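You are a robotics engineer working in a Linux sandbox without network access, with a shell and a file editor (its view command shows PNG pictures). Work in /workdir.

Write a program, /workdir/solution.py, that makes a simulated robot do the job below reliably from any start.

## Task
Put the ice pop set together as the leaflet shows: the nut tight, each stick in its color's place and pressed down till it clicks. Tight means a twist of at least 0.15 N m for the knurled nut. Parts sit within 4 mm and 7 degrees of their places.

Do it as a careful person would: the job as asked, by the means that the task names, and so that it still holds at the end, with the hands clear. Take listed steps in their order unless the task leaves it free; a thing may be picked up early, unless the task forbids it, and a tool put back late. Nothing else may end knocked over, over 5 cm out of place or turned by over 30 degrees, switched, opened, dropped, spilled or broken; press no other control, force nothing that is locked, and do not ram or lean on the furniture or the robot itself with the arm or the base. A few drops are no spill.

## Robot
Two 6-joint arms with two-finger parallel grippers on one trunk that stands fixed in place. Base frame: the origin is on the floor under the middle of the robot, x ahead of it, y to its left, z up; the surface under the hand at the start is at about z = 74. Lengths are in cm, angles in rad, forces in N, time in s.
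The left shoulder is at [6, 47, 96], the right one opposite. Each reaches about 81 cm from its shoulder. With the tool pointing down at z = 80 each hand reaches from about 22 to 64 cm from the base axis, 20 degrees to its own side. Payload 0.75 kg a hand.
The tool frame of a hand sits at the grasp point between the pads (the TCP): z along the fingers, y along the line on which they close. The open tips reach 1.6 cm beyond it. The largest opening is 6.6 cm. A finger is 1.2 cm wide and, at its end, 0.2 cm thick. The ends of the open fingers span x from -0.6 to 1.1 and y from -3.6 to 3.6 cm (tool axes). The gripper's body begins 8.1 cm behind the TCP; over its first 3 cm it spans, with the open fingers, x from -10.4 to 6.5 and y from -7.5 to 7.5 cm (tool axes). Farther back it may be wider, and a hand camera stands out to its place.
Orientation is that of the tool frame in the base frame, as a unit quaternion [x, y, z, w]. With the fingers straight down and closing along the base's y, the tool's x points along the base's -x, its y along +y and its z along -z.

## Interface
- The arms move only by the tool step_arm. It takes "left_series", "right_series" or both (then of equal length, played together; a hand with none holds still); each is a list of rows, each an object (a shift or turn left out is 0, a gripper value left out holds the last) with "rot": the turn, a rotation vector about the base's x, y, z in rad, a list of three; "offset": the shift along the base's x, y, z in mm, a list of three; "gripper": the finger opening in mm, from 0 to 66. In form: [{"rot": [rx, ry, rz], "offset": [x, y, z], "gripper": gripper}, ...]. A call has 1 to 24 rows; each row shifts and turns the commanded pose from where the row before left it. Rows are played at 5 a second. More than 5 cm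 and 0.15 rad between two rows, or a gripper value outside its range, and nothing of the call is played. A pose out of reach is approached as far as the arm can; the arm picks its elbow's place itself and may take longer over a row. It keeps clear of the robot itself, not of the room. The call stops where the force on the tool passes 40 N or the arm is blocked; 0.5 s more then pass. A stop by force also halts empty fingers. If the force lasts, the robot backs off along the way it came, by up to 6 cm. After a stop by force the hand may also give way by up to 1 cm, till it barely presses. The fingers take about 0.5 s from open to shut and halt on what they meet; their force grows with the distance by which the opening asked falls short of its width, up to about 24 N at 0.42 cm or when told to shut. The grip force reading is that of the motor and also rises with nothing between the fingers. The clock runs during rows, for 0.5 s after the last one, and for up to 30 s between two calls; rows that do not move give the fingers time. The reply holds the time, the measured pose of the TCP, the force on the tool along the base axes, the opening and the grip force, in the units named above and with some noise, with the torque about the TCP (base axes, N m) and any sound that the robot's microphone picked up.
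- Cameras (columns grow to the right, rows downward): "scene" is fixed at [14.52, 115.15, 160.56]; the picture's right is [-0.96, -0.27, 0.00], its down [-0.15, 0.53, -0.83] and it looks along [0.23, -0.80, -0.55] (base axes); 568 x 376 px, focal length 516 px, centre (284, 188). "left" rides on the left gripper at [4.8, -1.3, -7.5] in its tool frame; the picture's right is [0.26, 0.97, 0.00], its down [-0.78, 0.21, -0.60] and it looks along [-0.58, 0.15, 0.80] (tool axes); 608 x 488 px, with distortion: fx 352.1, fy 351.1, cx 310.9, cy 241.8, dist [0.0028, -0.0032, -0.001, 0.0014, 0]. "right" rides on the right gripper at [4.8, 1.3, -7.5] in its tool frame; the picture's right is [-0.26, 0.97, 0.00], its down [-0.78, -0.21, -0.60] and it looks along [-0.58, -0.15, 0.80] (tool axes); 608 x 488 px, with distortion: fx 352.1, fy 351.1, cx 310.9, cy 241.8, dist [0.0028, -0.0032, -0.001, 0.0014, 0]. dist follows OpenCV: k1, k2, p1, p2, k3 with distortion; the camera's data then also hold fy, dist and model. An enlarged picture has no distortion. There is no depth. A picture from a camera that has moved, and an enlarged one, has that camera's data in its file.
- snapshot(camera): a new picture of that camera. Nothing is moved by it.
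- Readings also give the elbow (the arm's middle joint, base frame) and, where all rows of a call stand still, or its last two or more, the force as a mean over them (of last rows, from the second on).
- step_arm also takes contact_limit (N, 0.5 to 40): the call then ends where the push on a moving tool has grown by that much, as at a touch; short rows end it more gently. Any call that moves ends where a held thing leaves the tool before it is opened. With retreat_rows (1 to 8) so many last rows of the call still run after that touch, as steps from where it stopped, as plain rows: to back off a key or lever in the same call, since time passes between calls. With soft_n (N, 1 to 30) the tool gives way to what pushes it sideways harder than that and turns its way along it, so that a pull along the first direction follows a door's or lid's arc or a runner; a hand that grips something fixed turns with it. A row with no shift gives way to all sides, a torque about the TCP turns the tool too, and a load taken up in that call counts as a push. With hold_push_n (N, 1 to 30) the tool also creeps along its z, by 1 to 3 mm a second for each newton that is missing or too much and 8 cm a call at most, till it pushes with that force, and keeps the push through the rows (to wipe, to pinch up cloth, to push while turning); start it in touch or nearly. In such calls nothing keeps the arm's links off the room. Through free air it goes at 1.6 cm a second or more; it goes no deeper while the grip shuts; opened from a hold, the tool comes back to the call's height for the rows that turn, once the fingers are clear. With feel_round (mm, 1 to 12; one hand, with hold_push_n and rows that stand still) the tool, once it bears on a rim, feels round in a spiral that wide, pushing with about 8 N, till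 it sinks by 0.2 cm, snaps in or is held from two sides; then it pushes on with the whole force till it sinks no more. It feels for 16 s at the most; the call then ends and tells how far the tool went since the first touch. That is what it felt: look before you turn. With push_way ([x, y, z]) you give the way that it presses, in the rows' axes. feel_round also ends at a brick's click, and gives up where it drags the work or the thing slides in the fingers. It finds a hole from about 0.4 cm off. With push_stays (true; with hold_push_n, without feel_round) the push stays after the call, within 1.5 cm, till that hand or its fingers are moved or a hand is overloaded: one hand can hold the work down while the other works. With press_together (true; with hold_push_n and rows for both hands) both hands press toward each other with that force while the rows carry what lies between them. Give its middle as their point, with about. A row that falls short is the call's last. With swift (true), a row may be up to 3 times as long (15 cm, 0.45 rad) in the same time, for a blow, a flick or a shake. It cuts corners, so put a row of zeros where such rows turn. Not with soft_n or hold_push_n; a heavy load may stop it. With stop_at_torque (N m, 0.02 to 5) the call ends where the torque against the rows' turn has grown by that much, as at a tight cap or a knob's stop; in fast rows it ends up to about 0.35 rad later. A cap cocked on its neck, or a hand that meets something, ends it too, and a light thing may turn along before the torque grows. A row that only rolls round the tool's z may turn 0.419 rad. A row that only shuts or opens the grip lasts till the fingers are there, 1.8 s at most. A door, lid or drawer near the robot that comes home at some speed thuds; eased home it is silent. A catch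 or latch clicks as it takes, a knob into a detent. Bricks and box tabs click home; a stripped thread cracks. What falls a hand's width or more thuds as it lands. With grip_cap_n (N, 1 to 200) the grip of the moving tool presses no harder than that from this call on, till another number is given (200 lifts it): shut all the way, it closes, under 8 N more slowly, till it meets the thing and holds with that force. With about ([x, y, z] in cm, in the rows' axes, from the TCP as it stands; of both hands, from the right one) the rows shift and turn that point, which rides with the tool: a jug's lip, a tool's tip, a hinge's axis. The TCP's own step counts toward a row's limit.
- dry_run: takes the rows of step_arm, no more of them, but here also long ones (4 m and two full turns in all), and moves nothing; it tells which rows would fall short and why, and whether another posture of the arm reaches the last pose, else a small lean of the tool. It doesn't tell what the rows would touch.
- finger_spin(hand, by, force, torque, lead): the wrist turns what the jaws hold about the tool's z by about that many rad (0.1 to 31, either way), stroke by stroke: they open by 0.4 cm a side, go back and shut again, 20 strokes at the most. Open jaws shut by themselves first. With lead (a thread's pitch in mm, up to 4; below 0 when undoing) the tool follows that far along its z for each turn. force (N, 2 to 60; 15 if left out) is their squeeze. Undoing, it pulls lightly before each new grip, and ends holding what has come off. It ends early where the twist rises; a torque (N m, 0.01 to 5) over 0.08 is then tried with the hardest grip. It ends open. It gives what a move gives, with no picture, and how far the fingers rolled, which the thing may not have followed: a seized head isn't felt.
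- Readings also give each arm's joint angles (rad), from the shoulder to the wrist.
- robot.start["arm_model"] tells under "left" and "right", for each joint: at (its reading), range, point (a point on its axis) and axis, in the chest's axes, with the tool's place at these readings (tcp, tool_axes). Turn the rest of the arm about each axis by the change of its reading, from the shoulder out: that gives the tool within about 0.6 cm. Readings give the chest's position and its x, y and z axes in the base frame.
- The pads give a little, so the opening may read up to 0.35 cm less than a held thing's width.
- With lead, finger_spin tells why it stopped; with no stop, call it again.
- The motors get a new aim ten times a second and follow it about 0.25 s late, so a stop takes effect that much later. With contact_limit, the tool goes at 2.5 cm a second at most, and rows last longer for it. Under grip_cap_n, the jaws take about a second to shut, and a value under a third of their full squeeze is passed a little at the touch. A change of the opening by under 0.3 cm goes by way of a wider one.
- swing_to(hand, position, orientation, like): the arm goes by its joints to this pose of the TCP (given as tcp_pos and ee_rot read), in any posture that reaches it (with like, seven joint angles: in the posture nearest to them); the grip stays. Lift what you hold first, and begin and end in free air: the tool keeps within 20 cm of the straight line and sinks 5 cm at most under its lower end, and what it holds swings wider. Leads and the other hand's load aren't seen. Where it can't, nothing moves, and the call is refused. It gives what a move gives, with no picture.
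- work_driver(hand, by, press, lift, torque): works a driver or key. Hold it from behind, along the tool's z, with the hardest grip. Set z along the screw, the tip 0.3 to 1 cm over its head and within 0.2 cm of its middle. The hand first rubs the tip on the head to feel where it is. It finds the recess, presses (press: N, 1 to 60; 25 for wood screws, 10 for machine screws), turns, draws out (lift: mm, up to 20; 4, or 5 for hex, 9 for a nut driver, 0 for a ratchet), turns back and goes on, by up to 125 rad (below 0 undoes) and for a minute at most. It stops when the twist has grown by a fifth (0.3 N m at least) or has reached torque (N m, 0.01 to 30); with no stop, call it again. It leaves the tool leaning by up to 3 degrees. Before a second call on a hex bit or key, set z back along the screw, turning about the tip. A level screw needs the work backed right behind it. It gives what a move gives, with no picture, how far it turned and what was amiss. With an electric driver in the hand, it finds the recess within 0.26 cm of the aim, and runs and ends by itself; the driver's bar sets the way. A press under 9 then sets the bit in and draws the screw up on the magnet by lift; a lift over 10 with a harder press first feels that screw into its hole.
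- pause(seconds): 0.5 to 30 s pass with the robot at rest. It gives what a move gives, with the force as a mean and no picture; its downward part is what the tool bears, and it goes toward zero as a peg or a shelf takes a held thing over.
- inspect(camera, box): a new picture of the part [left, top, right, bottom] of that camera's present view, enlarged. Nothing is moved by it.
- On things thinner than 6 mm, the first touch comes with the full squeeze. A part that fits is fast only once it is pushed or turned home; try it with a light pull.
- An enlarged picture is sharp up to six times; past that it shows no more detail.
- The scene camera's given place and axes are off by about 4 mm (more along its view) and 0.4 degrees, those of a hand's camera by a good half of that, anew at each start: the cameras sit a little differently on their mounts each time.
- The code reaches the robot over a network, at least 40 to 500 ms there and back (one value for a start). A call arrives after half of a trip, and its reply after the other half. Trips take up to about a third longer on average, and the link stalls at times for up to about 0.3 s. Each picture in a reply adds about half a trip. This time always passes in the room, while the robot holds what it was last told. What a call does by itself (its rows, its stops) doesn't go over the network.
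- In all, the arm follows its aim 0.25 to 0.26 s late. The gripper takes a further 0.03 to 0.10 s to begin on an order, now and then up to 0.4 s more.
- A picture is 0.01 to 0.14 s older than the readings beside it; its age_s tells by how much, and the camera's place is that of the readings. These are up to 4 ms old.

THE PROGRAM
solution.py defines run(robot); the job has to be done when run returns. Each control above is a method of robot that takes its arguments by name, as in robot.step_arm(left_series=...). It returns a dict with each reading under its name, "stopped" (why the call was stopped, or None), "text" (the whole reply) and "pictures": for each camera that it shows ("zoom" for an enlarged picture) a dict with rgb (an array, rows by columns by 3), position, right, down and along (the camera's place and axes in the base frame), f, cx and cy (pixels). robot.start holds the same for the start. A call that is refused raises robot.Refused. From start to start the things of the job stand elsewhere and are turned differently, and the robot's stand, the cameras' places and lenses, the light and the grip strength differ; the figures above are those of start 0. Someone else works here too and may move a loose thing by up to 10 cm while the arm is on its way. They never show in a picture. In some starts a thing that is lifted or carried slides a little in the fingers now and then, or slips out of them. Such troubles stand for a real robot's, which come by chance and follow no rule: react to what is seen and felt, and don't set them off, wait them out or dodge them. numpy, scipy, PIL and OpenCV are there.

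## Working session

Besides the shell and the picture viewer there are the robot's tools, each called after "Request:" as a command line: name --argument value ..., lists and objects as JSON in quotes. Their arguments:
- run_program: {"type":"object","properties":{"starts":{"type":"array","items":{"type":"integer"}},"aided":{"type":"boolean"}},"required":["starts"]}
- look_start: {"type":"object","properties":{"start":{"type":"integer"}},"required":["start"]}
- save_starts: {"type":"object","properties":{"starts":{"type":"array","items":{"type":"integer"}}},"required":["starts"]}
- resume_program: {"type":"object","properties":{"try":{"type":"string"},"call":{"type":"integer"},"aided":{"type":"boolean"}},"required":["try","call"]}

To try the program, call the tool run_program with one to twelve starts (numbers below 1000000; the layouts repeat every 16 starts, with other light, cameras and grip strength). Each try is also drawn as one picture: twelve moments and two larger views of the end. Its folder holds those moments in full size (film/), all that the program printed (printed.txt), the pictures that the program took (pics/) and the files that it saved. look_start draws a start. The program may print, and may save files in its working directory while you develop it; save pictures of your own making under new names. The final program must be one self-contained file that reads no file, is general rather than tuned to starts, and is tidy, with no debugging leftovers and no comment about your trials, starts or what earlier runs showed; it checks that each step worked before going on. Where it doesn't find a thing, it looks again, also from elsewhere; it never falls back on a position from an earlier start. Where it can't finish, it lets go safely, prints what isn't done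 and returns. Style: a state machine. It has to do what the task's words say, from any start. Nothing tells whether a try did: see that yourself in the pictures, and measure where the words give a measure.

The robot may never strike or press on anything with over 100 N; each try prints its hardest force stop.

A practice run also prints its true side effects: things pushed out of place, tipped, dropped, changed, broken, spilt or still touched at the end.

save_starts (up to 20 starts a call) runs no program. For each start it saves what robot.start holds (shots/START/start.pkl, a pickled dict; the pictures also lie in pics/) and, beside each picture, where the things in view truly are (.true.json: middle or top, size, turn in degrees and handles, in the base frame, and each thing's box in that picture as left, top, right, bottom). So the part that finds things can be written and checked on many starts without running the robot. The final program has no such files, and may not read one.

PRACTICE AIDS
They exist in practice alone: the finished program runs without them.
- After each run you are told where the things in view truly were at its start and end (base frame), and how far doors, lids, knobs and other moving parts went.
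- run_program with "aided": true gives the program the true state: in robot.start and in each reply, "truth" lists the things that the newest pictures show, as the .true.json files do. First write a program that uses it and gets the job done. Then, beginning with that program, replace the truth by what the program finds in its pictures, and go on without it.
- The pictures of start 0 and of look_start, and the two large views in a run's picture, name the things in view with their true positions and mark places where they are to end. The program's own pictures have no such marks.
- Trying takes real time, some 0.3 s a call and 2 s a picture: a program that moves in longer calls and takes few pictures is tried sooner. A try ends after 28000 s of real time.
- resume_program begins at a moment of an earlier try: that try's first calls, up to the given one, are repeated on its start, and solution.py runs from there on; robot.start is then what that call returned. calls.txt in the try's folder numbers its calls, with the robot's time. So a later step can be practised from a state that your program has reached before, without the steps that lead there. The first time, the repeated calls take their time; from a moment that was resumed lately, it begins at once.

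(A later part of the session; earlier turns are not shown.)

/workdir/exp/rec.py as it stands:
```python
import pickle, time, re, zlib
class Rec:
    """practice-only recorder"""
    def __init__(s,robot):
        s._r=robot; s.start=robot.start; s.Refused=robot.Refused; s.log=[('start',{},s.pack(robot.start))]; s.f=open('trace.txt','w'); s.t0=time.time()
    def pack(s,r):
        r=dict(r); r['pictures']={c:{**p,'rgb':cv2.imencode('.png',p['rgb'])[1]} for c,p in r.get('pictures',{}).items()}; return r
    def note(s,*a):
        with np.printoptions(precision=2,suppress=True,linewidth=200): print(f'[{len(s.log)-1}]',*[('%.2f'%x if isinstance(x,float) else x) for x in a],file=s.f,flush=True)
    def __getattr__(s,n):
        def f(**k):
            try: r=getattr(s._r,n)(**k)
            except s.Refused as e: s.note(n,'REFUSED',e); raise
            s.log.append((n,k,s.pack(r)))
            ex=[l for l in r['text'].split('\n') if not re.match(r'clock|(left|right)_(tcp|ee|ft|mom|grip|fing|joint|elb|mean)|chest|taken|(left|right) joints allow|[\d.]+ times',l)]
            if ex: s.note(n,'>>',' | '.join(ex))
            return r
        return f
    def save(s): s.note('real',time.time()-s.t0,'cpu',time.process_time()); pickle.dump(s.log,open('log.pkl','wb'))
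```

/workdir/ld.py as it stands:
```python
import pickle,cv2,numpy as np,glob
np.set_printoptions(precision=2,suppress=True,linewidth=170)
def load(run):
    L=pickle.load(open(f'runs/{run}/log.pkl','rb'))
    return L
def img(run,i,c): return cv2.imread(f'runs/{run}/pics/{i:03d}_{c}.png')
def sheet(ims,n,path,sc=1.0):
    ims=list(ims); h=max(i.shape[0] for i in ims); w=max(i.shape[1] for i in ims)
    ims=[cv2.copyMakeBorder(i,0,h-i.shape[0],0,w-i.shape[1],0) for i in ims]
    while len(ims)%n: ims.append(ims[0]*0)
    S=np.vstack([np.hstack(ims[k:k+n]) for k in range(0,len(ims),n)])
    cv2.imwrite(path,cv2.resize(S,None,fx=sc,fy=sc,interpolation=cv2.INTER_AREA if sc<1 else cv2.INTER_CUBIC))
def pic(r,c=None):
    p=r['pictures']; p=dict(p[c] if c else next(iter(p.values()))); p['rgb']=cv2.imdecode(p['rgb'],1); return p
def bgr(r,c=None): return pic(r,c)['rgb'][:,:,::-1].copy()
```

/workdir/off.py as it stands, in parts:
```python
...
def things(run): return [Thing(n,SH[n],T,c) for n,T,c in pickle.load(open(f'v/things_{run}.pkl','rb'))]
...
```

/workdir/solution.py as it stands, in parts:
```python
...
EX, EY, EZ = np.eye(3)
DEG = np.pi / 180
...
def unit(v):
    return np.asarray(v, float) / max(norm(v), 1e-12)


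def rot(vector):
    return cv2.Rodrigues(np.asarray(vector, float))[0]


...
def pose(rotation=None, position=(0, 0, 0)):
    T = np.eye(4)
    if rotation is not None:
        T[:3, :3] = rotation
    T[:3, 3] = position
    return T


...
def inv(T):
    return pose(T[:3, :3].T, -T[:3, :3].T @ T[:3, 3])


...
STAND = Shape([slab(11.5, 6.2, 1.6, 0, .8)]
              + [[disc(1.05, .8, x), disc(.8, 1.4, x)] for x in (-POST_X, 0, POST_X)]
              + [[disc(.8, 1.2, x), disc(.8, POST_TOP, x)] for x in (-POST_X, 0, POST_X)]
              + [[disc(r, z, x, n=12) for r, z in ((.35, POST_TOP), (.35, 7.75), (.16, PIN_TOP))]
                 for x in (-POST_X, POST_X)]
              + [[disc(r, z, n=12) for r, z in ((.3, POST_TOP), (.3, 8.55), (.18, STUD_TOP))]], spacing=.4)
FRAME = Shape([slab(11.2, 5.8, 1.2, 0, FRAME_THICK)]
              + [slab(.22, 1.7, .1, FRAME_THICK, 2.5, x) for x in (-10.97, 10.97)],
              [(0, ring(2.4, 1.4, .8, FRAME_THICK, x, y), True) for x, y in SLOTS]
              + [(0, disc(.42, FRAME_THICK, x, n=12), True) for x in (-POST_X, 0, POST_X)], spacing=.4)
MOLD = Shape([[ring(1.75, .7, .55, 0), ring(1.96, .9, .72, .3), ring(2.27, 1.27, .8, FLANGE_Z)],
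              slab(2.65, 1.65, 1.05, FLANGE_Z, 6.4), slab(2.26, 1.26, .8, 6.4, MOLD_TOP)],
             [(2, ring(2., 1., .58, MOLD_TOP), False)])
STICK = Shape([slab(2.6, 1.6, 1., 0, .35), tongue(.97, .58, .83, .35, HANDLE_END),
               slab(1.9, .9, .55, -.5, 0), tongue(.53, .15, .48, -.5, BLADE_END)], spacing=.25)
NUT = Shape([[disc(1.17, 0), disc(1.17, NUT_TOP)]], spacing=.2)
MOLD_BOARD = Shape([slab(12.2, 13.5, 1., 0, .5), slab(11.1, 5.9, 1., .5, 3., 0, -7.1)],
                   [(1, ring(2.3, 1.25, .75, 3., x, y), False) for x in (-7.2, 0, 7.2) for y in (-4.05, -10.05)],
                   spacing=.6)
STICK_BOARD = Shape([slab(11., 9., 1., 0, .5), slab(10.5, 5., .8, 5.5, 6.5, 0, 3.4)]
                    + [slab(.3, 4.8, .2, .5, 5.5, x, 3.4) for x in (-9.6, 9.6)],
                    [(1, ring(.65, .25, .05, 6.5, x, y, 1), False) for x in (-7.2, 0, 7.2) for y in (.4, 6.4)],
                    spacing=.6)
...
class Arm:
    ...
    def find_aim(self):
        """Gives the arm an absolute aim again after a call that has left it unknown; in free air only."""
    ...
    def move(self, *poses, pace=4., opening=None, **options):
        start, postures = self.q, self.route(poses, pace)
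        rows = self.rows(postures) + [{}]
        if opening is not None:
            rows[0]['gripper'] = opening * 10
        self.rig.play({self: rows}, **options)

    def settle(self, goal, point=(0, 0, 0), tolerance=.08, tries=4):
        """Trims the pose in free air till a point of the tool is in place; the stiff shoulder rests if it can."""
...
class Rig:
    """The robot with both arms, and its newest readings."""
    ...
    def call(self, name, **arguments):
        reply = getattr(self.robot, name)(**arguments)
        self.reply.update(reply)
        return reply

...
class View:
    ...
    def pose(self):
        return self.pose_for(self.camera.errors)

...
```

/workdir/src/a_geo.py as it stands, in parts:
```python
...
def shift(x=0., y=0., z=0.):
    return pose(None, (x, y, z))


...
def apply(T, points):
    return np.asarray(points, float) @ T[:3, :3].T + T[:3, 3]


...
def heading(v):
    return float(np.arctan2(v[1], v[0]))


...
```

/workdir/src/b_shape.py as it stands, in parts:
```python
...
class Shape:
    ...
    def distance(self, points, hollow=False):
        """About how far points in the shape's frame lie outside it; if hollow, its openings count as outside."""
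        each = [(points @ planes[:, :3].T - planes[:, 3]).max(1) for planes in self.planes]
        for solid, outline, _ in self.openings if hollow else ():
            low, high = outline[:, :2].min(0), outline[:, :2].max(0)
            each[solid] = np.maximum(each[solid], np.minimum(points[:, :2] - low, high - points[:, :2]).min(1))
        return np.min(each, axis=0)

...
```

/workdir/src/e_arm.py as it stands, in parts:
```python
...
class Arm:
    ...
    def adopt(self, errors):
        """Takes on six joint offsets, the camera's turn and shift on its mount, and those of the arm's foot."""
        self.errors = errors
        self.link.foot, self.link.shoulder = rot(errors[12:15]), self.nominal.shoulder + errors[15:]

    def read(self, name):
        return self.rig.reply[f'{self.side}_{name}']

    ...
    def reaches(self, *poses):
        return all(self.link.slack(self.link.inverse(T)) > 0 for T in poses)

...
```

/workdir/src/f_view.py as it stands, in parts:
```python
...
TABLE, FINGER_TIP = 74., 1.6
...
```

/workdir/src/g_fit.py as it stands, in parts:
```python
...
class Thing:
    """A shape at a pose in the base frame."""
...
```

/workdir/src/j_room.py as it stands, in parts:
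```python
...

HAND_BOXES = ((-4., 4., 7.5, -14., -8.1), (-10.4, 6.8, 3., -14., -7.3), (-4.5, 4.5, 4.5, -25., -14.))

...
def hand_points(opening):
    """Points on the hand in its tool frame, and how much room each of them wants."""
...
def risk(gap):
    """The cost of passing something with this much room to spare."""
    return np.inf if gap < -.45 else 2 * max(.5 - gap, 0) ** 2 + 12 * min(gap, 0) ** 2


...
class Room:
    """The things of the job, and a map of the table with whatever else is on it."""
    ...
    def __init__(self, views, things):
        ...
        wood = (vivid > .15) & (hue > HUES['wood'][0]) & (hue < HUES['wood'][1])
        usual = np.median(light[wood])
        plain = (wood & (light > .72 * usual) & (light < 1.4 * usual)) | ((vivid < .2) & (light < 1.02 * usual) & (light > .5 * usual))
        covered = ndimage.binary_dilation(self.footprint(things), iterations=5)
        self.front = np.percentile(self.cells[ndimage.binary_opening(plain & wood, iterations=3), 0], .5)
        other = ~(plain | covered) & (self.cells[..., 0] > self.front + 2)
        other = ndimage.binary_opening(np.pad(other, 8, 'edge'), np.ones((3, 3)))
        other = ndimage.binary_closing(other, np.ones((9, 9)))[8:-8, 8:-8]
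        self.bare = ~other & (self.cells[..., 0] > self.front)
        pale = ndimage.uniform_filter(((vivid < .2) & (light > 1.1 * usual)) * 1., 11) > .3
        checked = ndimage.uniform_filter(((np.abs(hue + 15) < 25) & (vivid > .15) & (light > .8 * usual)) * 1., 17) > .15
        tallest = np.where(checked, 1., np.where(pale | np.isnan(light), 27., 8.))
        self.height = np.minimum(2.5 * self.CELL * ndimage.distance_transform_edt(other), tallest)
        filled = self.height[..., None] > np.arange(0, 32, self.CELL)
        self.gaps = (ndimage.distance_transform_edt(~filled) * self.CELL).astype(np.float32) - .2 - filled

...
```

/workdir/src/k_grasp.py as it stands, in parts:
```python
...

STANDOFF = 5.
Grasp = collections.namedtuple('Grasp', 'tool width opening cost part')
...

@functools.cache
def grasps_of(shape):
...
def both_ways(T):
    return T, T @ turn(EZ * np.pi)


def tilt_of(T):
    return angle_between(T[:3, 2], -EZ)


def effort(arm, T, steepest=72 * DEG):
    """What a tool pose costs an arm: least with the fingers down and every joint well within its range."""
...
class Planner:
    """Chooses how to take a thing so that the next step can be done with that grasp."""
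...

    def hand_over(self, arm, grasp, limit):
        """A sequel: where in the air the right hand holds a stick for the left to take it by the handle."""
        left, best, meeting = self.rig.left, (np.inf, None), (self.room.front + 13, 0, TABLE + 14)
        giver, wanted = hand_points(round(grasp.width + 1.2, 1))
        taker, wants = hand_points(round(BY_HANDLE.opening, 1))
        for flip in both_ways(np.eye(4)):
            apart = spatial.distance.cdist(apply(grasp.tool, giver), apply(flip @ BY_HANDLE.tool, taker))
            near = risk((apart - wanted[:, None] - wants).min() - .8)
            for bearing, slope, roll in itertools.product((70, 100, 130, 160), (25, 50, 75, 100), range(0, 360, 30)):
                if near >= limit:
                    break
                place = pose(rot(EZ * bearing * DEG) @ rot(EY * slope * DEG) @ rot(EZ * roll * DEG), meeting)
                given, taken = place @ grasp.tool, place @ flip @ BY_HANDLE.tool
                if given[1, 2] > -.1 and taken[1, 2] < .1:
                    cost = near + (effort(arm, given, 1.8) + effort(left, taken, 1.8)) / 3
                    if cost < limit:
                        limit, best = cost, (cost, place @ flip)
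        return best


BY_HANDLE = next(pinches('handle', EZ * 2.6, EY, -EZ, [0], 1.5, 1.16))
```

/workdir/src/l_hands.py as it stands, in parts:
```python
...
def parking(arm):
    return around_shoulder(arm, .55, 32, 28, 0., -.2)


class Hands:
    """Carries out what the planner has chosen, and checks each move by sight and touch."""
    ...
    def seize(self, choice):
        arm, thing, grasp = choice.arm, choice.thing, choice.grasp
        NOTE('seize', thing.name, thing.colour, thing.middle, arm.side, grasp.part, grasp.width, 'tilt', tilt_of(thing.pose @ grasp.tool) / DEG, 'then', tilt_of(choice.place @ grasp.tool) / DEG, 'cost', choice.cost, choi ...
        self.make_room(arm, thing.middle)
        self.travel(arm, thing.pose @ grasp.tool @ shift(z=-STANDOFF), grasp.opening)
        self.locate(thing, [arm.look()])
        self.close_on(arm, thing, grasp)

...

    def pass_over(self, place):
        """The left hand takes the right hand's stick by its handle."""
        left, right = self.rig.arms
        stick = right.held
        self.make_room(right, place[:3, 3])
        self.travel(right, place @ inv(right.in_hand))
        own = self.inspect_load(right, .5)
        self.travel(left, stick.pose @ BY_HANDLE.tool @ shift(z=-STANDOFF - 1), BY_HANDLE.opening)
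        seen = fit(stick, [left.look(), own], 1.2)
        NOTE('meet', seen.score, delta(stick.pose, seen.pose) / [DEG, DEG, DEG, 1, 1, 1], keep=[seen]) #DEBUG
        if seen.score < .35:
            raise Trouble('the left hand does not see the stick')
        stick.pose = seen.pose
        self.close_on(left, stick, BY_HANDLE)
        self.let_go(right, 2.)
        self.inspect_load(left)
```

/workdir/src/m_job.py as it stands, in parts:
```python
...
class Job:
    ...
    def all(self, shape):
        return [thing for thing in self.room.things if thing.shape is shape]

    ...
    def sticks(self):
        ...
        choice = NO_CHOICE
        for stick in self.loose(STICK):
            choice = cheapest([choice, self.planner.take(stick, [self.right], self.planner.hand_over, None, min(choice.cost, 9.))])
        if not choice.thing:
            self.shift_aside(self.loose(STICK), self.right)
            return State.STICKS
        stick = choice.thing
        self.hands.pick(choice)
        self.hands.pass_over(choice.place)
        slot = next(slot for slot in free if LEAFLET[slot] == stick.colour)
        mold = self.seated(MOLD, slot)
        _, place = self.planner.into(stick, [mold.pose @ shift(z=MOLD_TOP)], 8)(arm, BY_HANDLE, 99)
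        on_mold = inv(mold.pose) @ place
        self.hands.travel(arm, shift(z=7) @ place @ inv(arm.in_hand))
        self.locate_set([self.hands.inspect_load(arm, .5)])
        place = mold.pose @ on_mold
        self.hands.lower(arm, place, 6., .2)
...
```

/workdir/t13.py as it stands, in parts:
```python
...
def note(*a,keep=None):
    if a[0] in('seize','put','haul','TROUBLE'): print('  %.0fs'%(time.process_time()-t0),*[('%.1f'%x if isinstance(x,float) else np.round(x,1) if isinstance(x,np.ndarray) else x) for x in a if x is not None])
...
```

```bash
cd /workdir && cat > exp/e7.py <<'E'
def NOTE(*a,**k): pass
def run(robot):
    R=Rec(robot); g=Rig(R)
    try:
        e,_=pickle.load(open('/workdir/v/cal_010_start0.pkl','rb'))
        for a,x in zip(g.arms,e): a.adopt(x); a.find_aim(); a.move(parking(a))
        p=robot.start['pictures']['scene']; P=np.array([45,15,92.]); al=unit(P+EZ*10-p['position']); z=unit(-EZ-al*(al@-EZ)); a=g.left
        for k in range(4):
            x=rot(z*k*np.pi/2)@al; T=pose(np.c_[x,np.cross(z,x),z],P)
            try: a.move(T,opening=[6.6,1,1,6.6][k]); a.settle(T)
            except Trouble as e: print(k,e); continue
            c=P-z*12-p['position']; u=np.array([c@p['right'],c@p['down']])/(c@p['along'])*p['f']+[p['cx'],p['cy']]
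            g.call('inspect',camera='scene',box=[int(u[0]-75),int(u[1]-75),int(u[0]+75),int(u[1]+75)])
    finally: R.save()
E
cat src/*.py exp/rec.py exp/e7.py > solution.py
```

```text
(no output)
```

Request:
run_program --starts '[0]' --aided true

```text
start 0: the program ran to its end; ended at 11 s after 4 calls; force stops 0; side effects: none; picture: runs/012_start0/film.png
truly, at the start (base frame, cm): ice pop stand middle [52.6, 3.7, 78.3], turned -94.0 degrees; slotted frame middle [61.4, 29.0, 77.2], turned -90.0 degrees; ice pop mold middle [37.9, 22.9, 78.4], turned 29.0 degrees; ice pop mold middle [38.5, 36.4, 78.4], turned -153.0 degrees; ice pop mold middle [40.3, 11.2, 78.4], turned -59.0 degrees; ice pop mold middle [45.8, 46.5, 78.4], turned -64.0 degrees; ice pop mold middle [40.8, -1.7, 78.4], turned 83.0 degrees; ice pop mold middle [58.5, 45.0, 78.4], turned -137.0 degrees; knurled nut middle [38.4, -17.9, 74.8], turned 76.0 degrees; blue pop stick middle [70.7, -29.2, 76.8], turned -60.0 degrees; purple pop stick middle [69.0, -7.6, 76.2], turned 130.0 degrees; pink pop stick middle [35.5, -24.1, 75.8], turned -159.0 degrees; pink pop stick middle [38.5, -13.4, 76.8], turned -122.0 degrees; purple pop stick middle [37.5, -36.4, 76.8], turned -90.0 degrees; blue pop stick middle [65.6, -37.7, 76.8], turned -129.0 degrees; stick drying board middle [52.7, -29.1, 77.2], turned -88.0 degrees
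truly, at the end (base frame, cm): ice pop stand middle [52.6, 3.7, 78.3], turned -94.0 degrees; slotted frame middle [61.4, 29.0, 77.2], turned -90.0 degrees; ice pop mold middle [37.9, 22.9, 78.4], turned 29.0 degrees; ice pop mold middle [38.5, 36.4, 78.4], turned -153.0 degrees; ice pop mold middle [40.3, 11.2, 78.4], turned -59.0 degrees; ice pop mold middle [45.8, 46.5, 78.4], turned -64.0 degrees; ice pop mold middle [40.8, -1.7, 78.4], turned 83.0 degrees; ice pop mold middle [58.5, 45.0, 78.4], turned -137.0 degrees; blue pop stick middle [70.7, -29.2, 76.8], turned -60.0 degrees; purple pop stick middle [69.0, -7.6, 76.2], turned 130.0 degrees; pink pop stick middle [38.5, -13.4, 76.8], turned -122.0 degrees; purple pop stick middle [37.5, -36.4, 76.8], turned -90.0 degrees; blue pop stick middle [65.6, -37.7, 76.8], turned -129.0 degrees; purple t-shirt middle [48.9, -55.7, 77.1], its own corners (two of the hem, then the upper outer ends) [[43.3, -63.6, 74.2], [41.1, -46.2, 74.5], [48.0, -49.1, 74.1], [48.9, -57.9, 74.1]], the middle of its top edge [50.6, -48.3, 74.6], 19% lying open; stand pillar middle [66.6, 50.2, 78.9], turned -90.0 degrees; pink ice cream ball middle [67.6, 59.0, 77.1], turned -20.0 degrees
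0 the left arm cannot reach that pose
1 the left arm cannot reach that pose
2 the left arm cannot reach that pose
3 the left arm cannot reach that pose
```

```bash
cd /workdir && sed -i 's/P=np.array(\[45,15,92.\])/P=np.array([45,-5,92.])/; s/; a=g.left/; a=g.right/' exp/e7.py && cat src/*.py exp/rec.py exp/e7.py > solution.py
```

```text
(no output)
```

Request:
run_program --starts '[0]' --aided true

```text
start 0: the program ran to its end; ended at 53 s after 24 calls; force stops 0; side effects: none; picture: runs/013_start0/film.png
truly, at the start (base frame, cm): ice pop stand middle [52.6, 3.7, 78.3], turned -94.0 degrees; slotted frame middle [61.4, 29.0, 77.2], turned -90.0 degrees; ice pop mold middle [37.9, 22.9, 78.4], turned 29.0 degrees; ice pop mold middle [38.5, 36.4, 78.4], turned -153.0 degrees; ice pop mold middle [40.3, 11.2, 78.4], turned -59.0 degrees; ice pop mold middle [45.8, 46.5, 78.4], turned -64.0 degrees; ice pop mold middle [40.8, -1.7, 78.4], turned 83.0 degrees; ice pop mold middle [58.5, 45.0, 78.4], turned -137.0 degrees; knurled nut middle [38.4, -17.9, 74.8], turned 76.0 degrees; blue pop stick middle [70.7, -29.2, 76.8], turned -60.0 degrees; purple pop stick middle [69.0, -7.6, 76.2], turned 130.0 degrees; pink pop stick middle [35.5, -24.1, 75.8], turned -159.0 degrees; pink pop stick middle [38.5, -13.4, 76.8], turned -122.0 degrees; purple pop stick middle [37.5, -36.4, 76.8], turned -90.0 degrees; blue pop stick middle [65.6, -37.7, 76.8], turned -129.0 degrees; stick drying board middle [52.7, -29.1, 77.2], turned -88.0 degrees
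truly, at the end (base frame, cm): ice pop stand middle [52.6, 3.7, 78.3], turned -94.0 degrees; slotted frame middle [61.4, 29.0, 77.2], turned -90.0 degrees; ice pop mold middle [37.9, 22.9, 78.4], turned 29.0 degrees; ice pop mold middle [38.5, 36.4, 78.4], turned -153.0 degrees; ice pop mold middle [40.3, 11.2, 78.4], turned -59.0 degrees; ice pop mold middle [45.8, 46.5, 78.4], turned -64.0 degrees; ice pop mold middle [40.8, -1.7, 78.4], turned 83.0 degrees; ice pop mold middle [58.5, 45.0, 78.4], turned -137.0 degrees; blue pop stick middle [70.7, -29.2, 76.8], turned -60.0 degrees; purple pop stick middle [69.0, -7.6, 76.2], turned 130.0 degrees; pink pop stick middle [35.5, -24.1, 75.8], turned -159.0 degrees; pink pop stick middle [38.5, -13.4, 76.8], turned -122.0 degrees; purple pop stick middle [37.5, -36.4, 76.8], turned -90.0 degrees; blue pop stick middle [65.6, -37.7, 76.8], turned -129.0 degrees; stick drying board middle [52.7, -29.1, 77.2], turned -88.0 degrees; mold drying board middle [54.6, 29.0, 75.5], turned -90.0 degrees
```

```bash
cd /workdir && cat > t14.py <<'E'
from off import *
L=load('013_start0')
class R: start=L[0][2]
g=Rig(R); e,_=pickle.load(open('v/cal_010_start0.pkl','rb')); ims=[]
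for a,x in zip(g.arms,e): a.adopt(x)
for n,k,r in L:
    g.reply.update(r)
    if n=='inspect':
        p=pic(r); im=(255*(bgr(r)/255)**.6).astype(np.uint8); T=g.right.tool; C=pose(np.array([p['right'],p['down'],p['along']]).T,p['position'])
        ax=int(abs(T[:3,1]@p['right'])>.5)
        def pr(u,z):
            l=apply(inv(C)@T,np.eye(3)[ax]*u+EZ*z); return tuple((l[:2]/l[2]*p['f']+[p['cx'],p['cy']]).astype(int).tolist())
        for u in range(-12,13,2):
            for z in range(-26,3,2): cv2.circle(im,pr(u,z),1,(0,0,255),-1)
            cv2.putText(im,'xy'[ax]+str(u),pr(u,3),0,.4,(0,0,255))
        for z in range(-26,3,2): cv2.putText(im,str(z),pr(13,z),0,.4,(0,0,255))
        ims.append(im)
print(ims[0].shape); sheet(ims,2,'v/a.png')
E
python t14.py
```

```text
(376, 568, 3)
```

View /workdir/v/a.png

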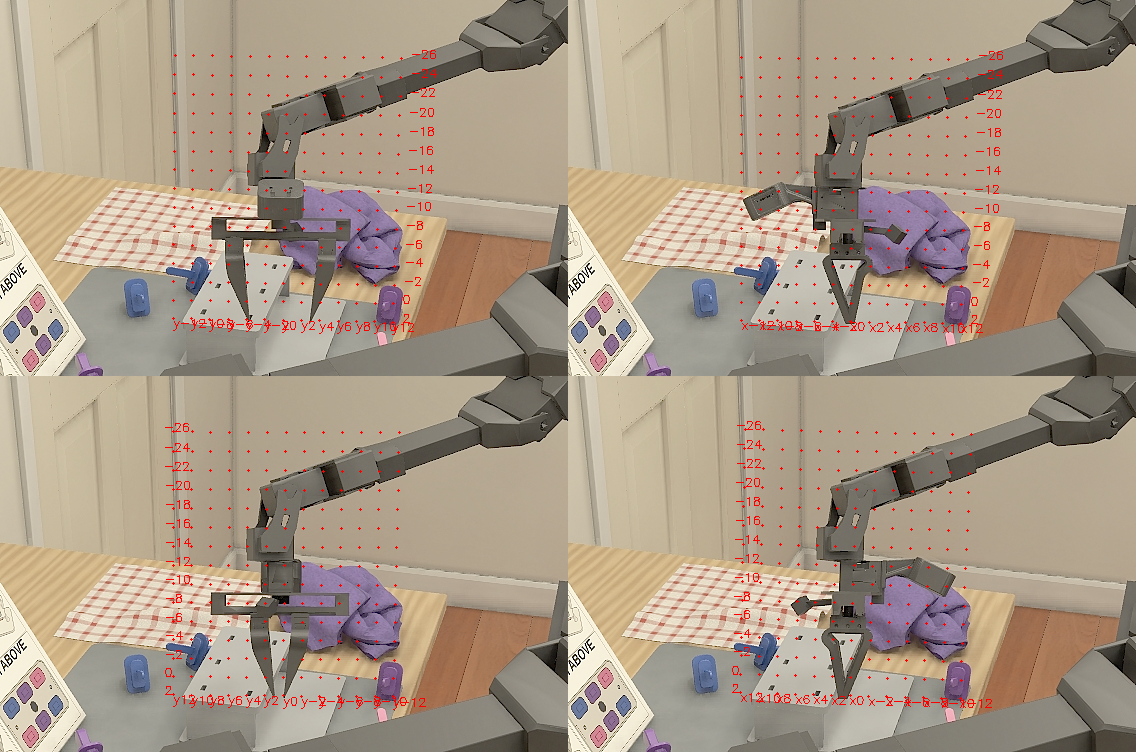

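```bash
cd /workdir && python - <<'E'
s=open('src/j_room.py').read()
a=s.index("HAND_BOXES ="); b=s.index("@functools")
s=s[:a]+'''# The rail, the motor, the bracket, the camera and the wrist: least and most x, half width in y, least and most z.
HAND_BOXES = ((-2.2, 1.7, 7.5, -9.4, -6.8), (-4.2, 1.5, 2.5, -13., -8.3), (-11.8, -4.2, 2.4, -13.5, -9.2),
              (3.5, 6.4, 2.3, -9., -6.8), (-3.5, 3.5, 3.5, -23., -13.))


'''+s[b:]
s=s.replace("self.bare = ~other & (self.cells[..., 0] > self.front)","self.bare = ~other & ((self.cells > [self.front, WORKSPACE[0, 1] + 12]) & (self.cells < WORKSPACE[1] - 6)).all(2)")
open('src/j_room.py','w').write(s)
s=open('src/k_grasp.py').read()
a=s.index("    def hand_over"); b=s.index("BY_HANDLE = next")
s=s[:a]+'''    def hand_over(self, arm, grasp, limit):
        """A sequel: where in the air the right hand holds a stick for the left to take it by the handle."""
        best, meeting = (np.inf, None), (self.room.front + 13, 0, TABLE + 15)
        takings = [(cost, taking) for cost, taking in takings_beside(grasp) if cost < limit]
        for (near, taking), bearing, slope, roll in itertools.product(
                takings, (70, 100, 130, 160), (25, 50, 75, 100), range(0, 360, 30)):
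            place = pose(rot(EZ * bearing * DEG) @ rot(EY * slope * DEG) @ rot(EZ * roll * DEG), meeting)
            given, taken = place @ grasp.tool, place @ taking.tool
            if given[1, 2] > -.1 and taken[1, 2] < .1:
                cost = near + (effort(arm, given, LEVEL_TILT) + effort(self.rig.left, taken, LEVEL_TILT)) / 3
                if cost < limit and arm.reaches(given @ shift(z=-STANDOFF)) and self.rig.left.reaches(taken @ shift(z=-7)):
                    limit, best = cost, (cost, (place, taking))
        return best


def takings_beside(grasp):
    """The two ways to take a stick by its handle, each with the risk of meeting the hand that holds it."""
    giver, wanted = hand_points(round(grasp.width + 2, 1))
    taker, wants = hand_points(round(BY_HANDLE.opening, 1))
    for flip in both_ways(np.eye(4)):
        apart = spatial.distance.cdist(apply(grasp.tool, giver), apply(flip @ BY_HANDLE.tool, taker))
        yield risk((apart - wanted[:, None] - wants).min() - .8), BY_HANDLE._replace(tool=flip @ BY_HANDLE.tool)


'''+s[b:]
s=s.replace("STANDOFF = 5.","STANDOFF, LEVEL_TILT = 5., 100 * DEG")
open('src/k_grasp.py','w').write(s)
s=open('src/l_hands.py').read()
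s=s.replace("def pass_over(self, place):","def pass_over(self, place, taking):").replace("BY_HANDLE","taking").replace("tilt_of(choice.place @ grasp.tool)","tilt_of((choice.place[0] if len(choice.place) == 2 else choice.place) @ grasp.tool)")
open('src/l_hands.py','w').write(s)
s=open('src/m_job.py').read().replace("pass_over(choice.place)","pass_over(*choice.place)"); open('src/m_job.py','w').write(s)
E
export OMP_NUM_THREADS=1; (O=v/a.png python t10.py 010_start{0..7} > v/o1 2>&1 &  O=v/b.png python t10.py 011_start{8..15} > v/o2 2>&1; wait); (python t13.py {0..7} > v/o1 2>&1 & python t13.py {8..15} > v/o2 2>&1; wait); cat v/o1 v/o2 | grep -v "mold.*cost 0\.\|cost 0\.[0-9] \[0.  0.  3.5" | sed 's/\[0.  0.  3.5\]//'
python - <<'E'
from off import *
for run in('011_start14','010_start4'):
    for t in things(run):
        if t.name in('nut','stick board') : print(run,t.name,t.middle,heading(t.pose[:,0])/DEG)
E
```

```text
Still running in the background as job /tmp/bash_jobs.1000/82f9366db934 (pid 3130).
```

```bash
cd /workdir && kill -- -$(cat /tmp/bash_jobs.1000/82f9366db934/pid); wc -l v/o1 v/o2; for f in v/o1 v/o2; do cat $f | grep -v "mold.*cost 0\.\|cost 0\.[0-9] \[0.  0.  3.5" | sed 's/\[0.  0.  3.5\]//' | head -50; done
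```

```text
   699 v/o1
  1145 v/o2
  1844 total
start 0
  1s seize stand [52.7  3.8 78.5] left post 1.6 tilt 30.1 then 30.0 cost 1.7 
  1s haul [-0.5  0.9  0. ] 63.5
  1s put stand [44. 65. 74.] -0.2
  4s seize nut [ 38.6 -17.8  74.8] right side 2.3 tilt 31.2 then 30.0 cost 3.4 
  4s put nut [38.   6.5 74. ] -0.2
      near miss -1.0 left stick [47.6 58.4 86.6]
      near miss -1.0 left stick [40.4 71.6 86.6]
      near miss -1.0 left stick [47.6 65.  86.6]
      near miss -1.0 left stick [47.6 71.6 86.6]
STICKS: no way to take the stick
  16s TROUBLE no way to take the stick
start 1
  2s put mold [51.5 35.  74. ] -0.2
  4s put mold [38. 38. 74.] -0.2
  5s haul [0. 6. 0.] 68.3
  5s put stand [42.5 57.5 74. ] -0.2
  8s seize nut [ 38.9 -34.4  74.7] right side 2.3 tilt 13.5 then 15.0 cost 2.2 
  8s put nut [33.5  6.5 74. ] -0.1
      near miss -1.0 left stick [38.9 50.9 86.6]
      near miss -1.0 left stick [38.9 64.1 86.6]
      near miss -1.0 left stick [38.9 57.5 86.6]
      near miss -1.0 left stick [46.1 57.5 86.6]
      near miss -1.0 left stick [46.1 50.9 86.6]
  16s seize stick blue [ 59.6 -10.3  76.7] right rim 0.3 tilt 40.1 then 40.0 cost 2.3 
      near miss -1.0 left stick [46.1 64.1 86.6]
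start 2
  0s haul [0. 0. 0.] 62.1
  1s put stand [39.5 65.  74. ] -0.2
NUT: no way to take the nut
  2s TROUBLE no way to take the nut
start 3
  2s put stick [ 37.5 -11.5  76.5] -0.2
  3s seize mold [44.4 10.5 75.6] left body 4.3 tilt 5.5 then 9.0 cost 4.6 
  3s put mold [31.3 53.7 75. ] -0.2
  4s seize stand [50.4  1.6 78.4] left post 1.6 tilt 30.1 then 30.0 cost 1.5 
  4s haul [0. 0. 0.] 63.5
  4s put stand [41. 71. 74.] -0.2
  7s put nut [30.5  5.  74. ] -0.2
  11s seize mold [33.5 57.5 75.5] left body 4.3 tilt 9.0 then 9.0 cost 4.3 
  11s put mold [31.3 61.3 75. ] -0.2
  11s seize mold [33.5 57.5 75.5] left neck 4.5 tilt 54.0 then 30.0 cost 2.4 
      near miss -1.0 left stick [48.21 68.88 86.6 ]
      near miss -1.0 left stick [43.55 73.55 86.6 ]
      near miss -1.0 left stick [38.88 78.21 86.6 ]
  21s seize stick blue [ 55.3 -29.8  75.7] right blade 1.1 tilt 8.1 then 40.0 cost 0.8 [1.5 0.  3.5]
      near miss -1.0 left stick [43.12 63.79 86.6 ]
  23s seize stick pink [ 37.4 -32.2  76.3] right blade 1.1 tilt 20.6 then 40.0 cost 1.3 
      near miss -1.0 left stick [33.79 73.12 86.6 ]
  24s seize stick purple [30.2 13.8 76.6] right blade 0.3 tilt 35.0 then 78.8 cost 1.9 
start 8
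STAND: no way to take the stick
  1s TROUBLE no way to take the stick
start 9
  1s seize stick pink [ 40.7 -13.5  75.8] right blade 1.1 tilt 15.1 then 15.0 cost 1.5 
  1s put stick [ 34.8 -27.4  75.6] -0.2
  2s seize stand [51.2 -6.6 78.5] left post 1.6 tilt 45.1 then 45.0 cost 1.4 
  2s haul [-3.5  6.1  0. ] 70.0
  2s put stand [41.  63.5 74. ] -0.1
  4s seize nut [ 61.8 -18.8  74.8] right side 2.3 tilt 16.3 then 15.0 cost 6.3 
  4s put nut [33.5  2.  74. ] -0.1
  4s seize nut [33.5  2.  74.8] left top 2.3 tilt 0.0 then 0.0 cost 3.9 [-3.5  0.   2.5]
  6s seize mold [39.  -8.4 78.3] left neck 4.5 tilt 19.9 then 20.0 cost 1.2 
  7s seize mold [61.8  8.4 78.3] left neck 2.5 tilt 39.8 then 40.0 cost 2.2 
  8s seize mold [39.2 42.4 75.5] left body 4.3 tilt 6.5 then 6.0 cost 4.2 
  8s put mold [54.2 46.6 75. ] -0.2
  8s seize mold [50.  45.5 75.5] left neck 4.5 tilt 34.0 then 50.0 cost 5.2 [-1.5  0.   3.5]
      near miss -1.0 left stick [44.6 56.9 86.6]
      near miss -1.0 left stick [44.6 63.5 86.6]
      near miss -1.0 left stick [37.4 70.1 86.6]
      near miss -1.0 left stick [44.6 70.1 86.6]
  19s seize stick purple [ 70.7 -33.7  76.6] right blade 0.3 tilt 19.8 then 60.0 cost 1.2 
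      near miss -1.0 left stick [37.4 63.5 86.6]
  20s seize stick blue [ 65.3 -15.1  76.6] right rim 0.3 tilt 39.1 then 40.0 cost 6.2 
      near miss -1.0 left stick [37.4 56.9 86.6]
start 10
  0s haul [0. 0. 0.] 63.0
  1s put stand [36.5 69.5 74. ] -0.2
  2s seize nut [ 40.8 -42.5  74.7] right top 2.3 tilt 2.1 then 0.0 cost 3.3 [3.5 0.  2.5]
  2s put nut [27.5  3.5 74. ] -0.2
  5s seize mold [60.2  1.  78.3] left neck 4.5 tilt 50.1 then 50.0 cost 4.3 
      near miss -1.0 left stick [40.1 62.9 86.6]
      near miss -1.0 left stick [40.1 69.5 86.6]
      near miss -1.0 left stick [32.9 76.1 86.6]
      near miss -1.0 left stick [40.1 76.1 86.6]
  15s seize stick purple [ 59.5 -18.   75.8] right blade 1.1 tilt 13.4 then 70.0 cost 1.4 
      near miss -1.0 left stick [32.9 69.5 86.6]
  17s seize stick blue [ 35.6 -41.8  75.3] right handle 1.9 tilt 12.1 then 15.0 cost 1.6 
  17s put stick [35.6 -8.6 75.6] -0.2
      near miss -1.0 left stick [32.9 62.9 86.6]
start 11
  0s haul [0. 0. 0.] 58.3
  1s put stand [35. 74. 74.] -0.2
  4s seize nut [ 38.3 -27.5  75.3] right side 2.3 tilt 16.7 then 15.0 cost 1.8 
  4s put nut [38.  8. 74.] -0.1
      near miss -1.0 left stick [31.4 74.  86.6]
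      near miss -1.0 left stick [31.4 80.6 86.6]
      near miss -1.0 left stick [31.4 67.4 86.6]
  11s seize stick pink [28.3 10.8 76.7] right rim 0.3 tilt 29.3 then 42.3 cost 2.2 
      near miss -1.0 left stick [38.6 67.4 86.6]
```

```bash
cd /workdir && df -h . | tail -1 && cat > exp/main.py <<'E'
import os, traceback
REC=None; KEPT=[]; POINTS={}; COUNT=[0]
def NOTE(*a,keep=None):
    REC.note(*[x for x in a if x is not None])
    if keep: KEPT.append((len(REC.log)-1,a[0],[(t.name,t.pose.copy(),t.colour) for t in keep]))
def CHECKPOINT(J,state):
    COUNT[0]+=1
    NOTE('STATE',state.name,'clock',float(J.rig.reply['clock']),'cpu',time.process_time())
    if J.room:
        POINTS[len(REC.log)-1]=dict(state=state.name,start={k:v for k,v in J.rig.reply.items() if k!='pictures'},errors=[a.errors for a in J.rig.arms],gray=[a.gray for a in J.rig.arms],
            things=[(t.name,t.pose.copy(),t.colour) for t in J.room.things],room={k:v for k,v in J.room.__dict__.items() if k not in('things','dbg')},tight=J.tight,clicked=set(J.clicked))
    if COUNT[0]>LIMIT or state.name==STOP: raise SystemError('limit')
def run(robot):
    global REC
    REC=Rec(robot); state=State.CALIBRATE; P=None
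    if robot.start['clock']>1:
        P=pickle.load(open(f'/workdir/runs/{RESUME[0]}/points.pkl','rb'))[0][RESUME[1]]
        REC.start={**P['start'],**robot.start,'arm_model':P['start']['arm_model']}; REC.log[0][2]['arm_model']=P['start']['arm_model']
    J=Job(REC)
    if P:
        SH={'stand':STAND,'frame':FRAME,'mold':MOLD,'stick':STICK,'nut':NUT,'mold board':MOLD_BOARD,'stick board':STICK_BOARD}
        for a,e,g in zip(J.rig.arms,P['errors'],P['gray']): a.adopt(e); a.gray=g; a.find_aim()
        R=J.room=Room.__new__(Room); R.__dict__.update(P['room']); R.things=[Thing(n,SH[n],T,c) for n,T,c in P['things']]
        J.planner,J.hands,J.tight,J.clicked,state=Planner(J.rig,R),Hands(J.rig,R),P['tight'],P['clicked'],State[P['state']]
    try: J.run(state)
    except SystemError: print('stopped by the harness')
    except Exception: print(traceback.format_exc()[-700:]); NOTE(traceback.format_exc())
    finally: REC.save(); pickle.dump((POINTS,KEPT),open('points.pkl','wb'))
E
cat > mk.sh <<'E'
# mk.sh [limit] [stop state] [resume run] [call]
cat src/*.py exp/rec.py exp/main.py > solution.py; echo "LIMIT=${1:-80}; STOP='${2:-}'; RESUME=('${3:-}',${4:-0})" >> solution.py; python -c "import solution"
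E
sh mk.sh 24
```

```text
/dev/vda        252G  2.5G   79G   3% /
```

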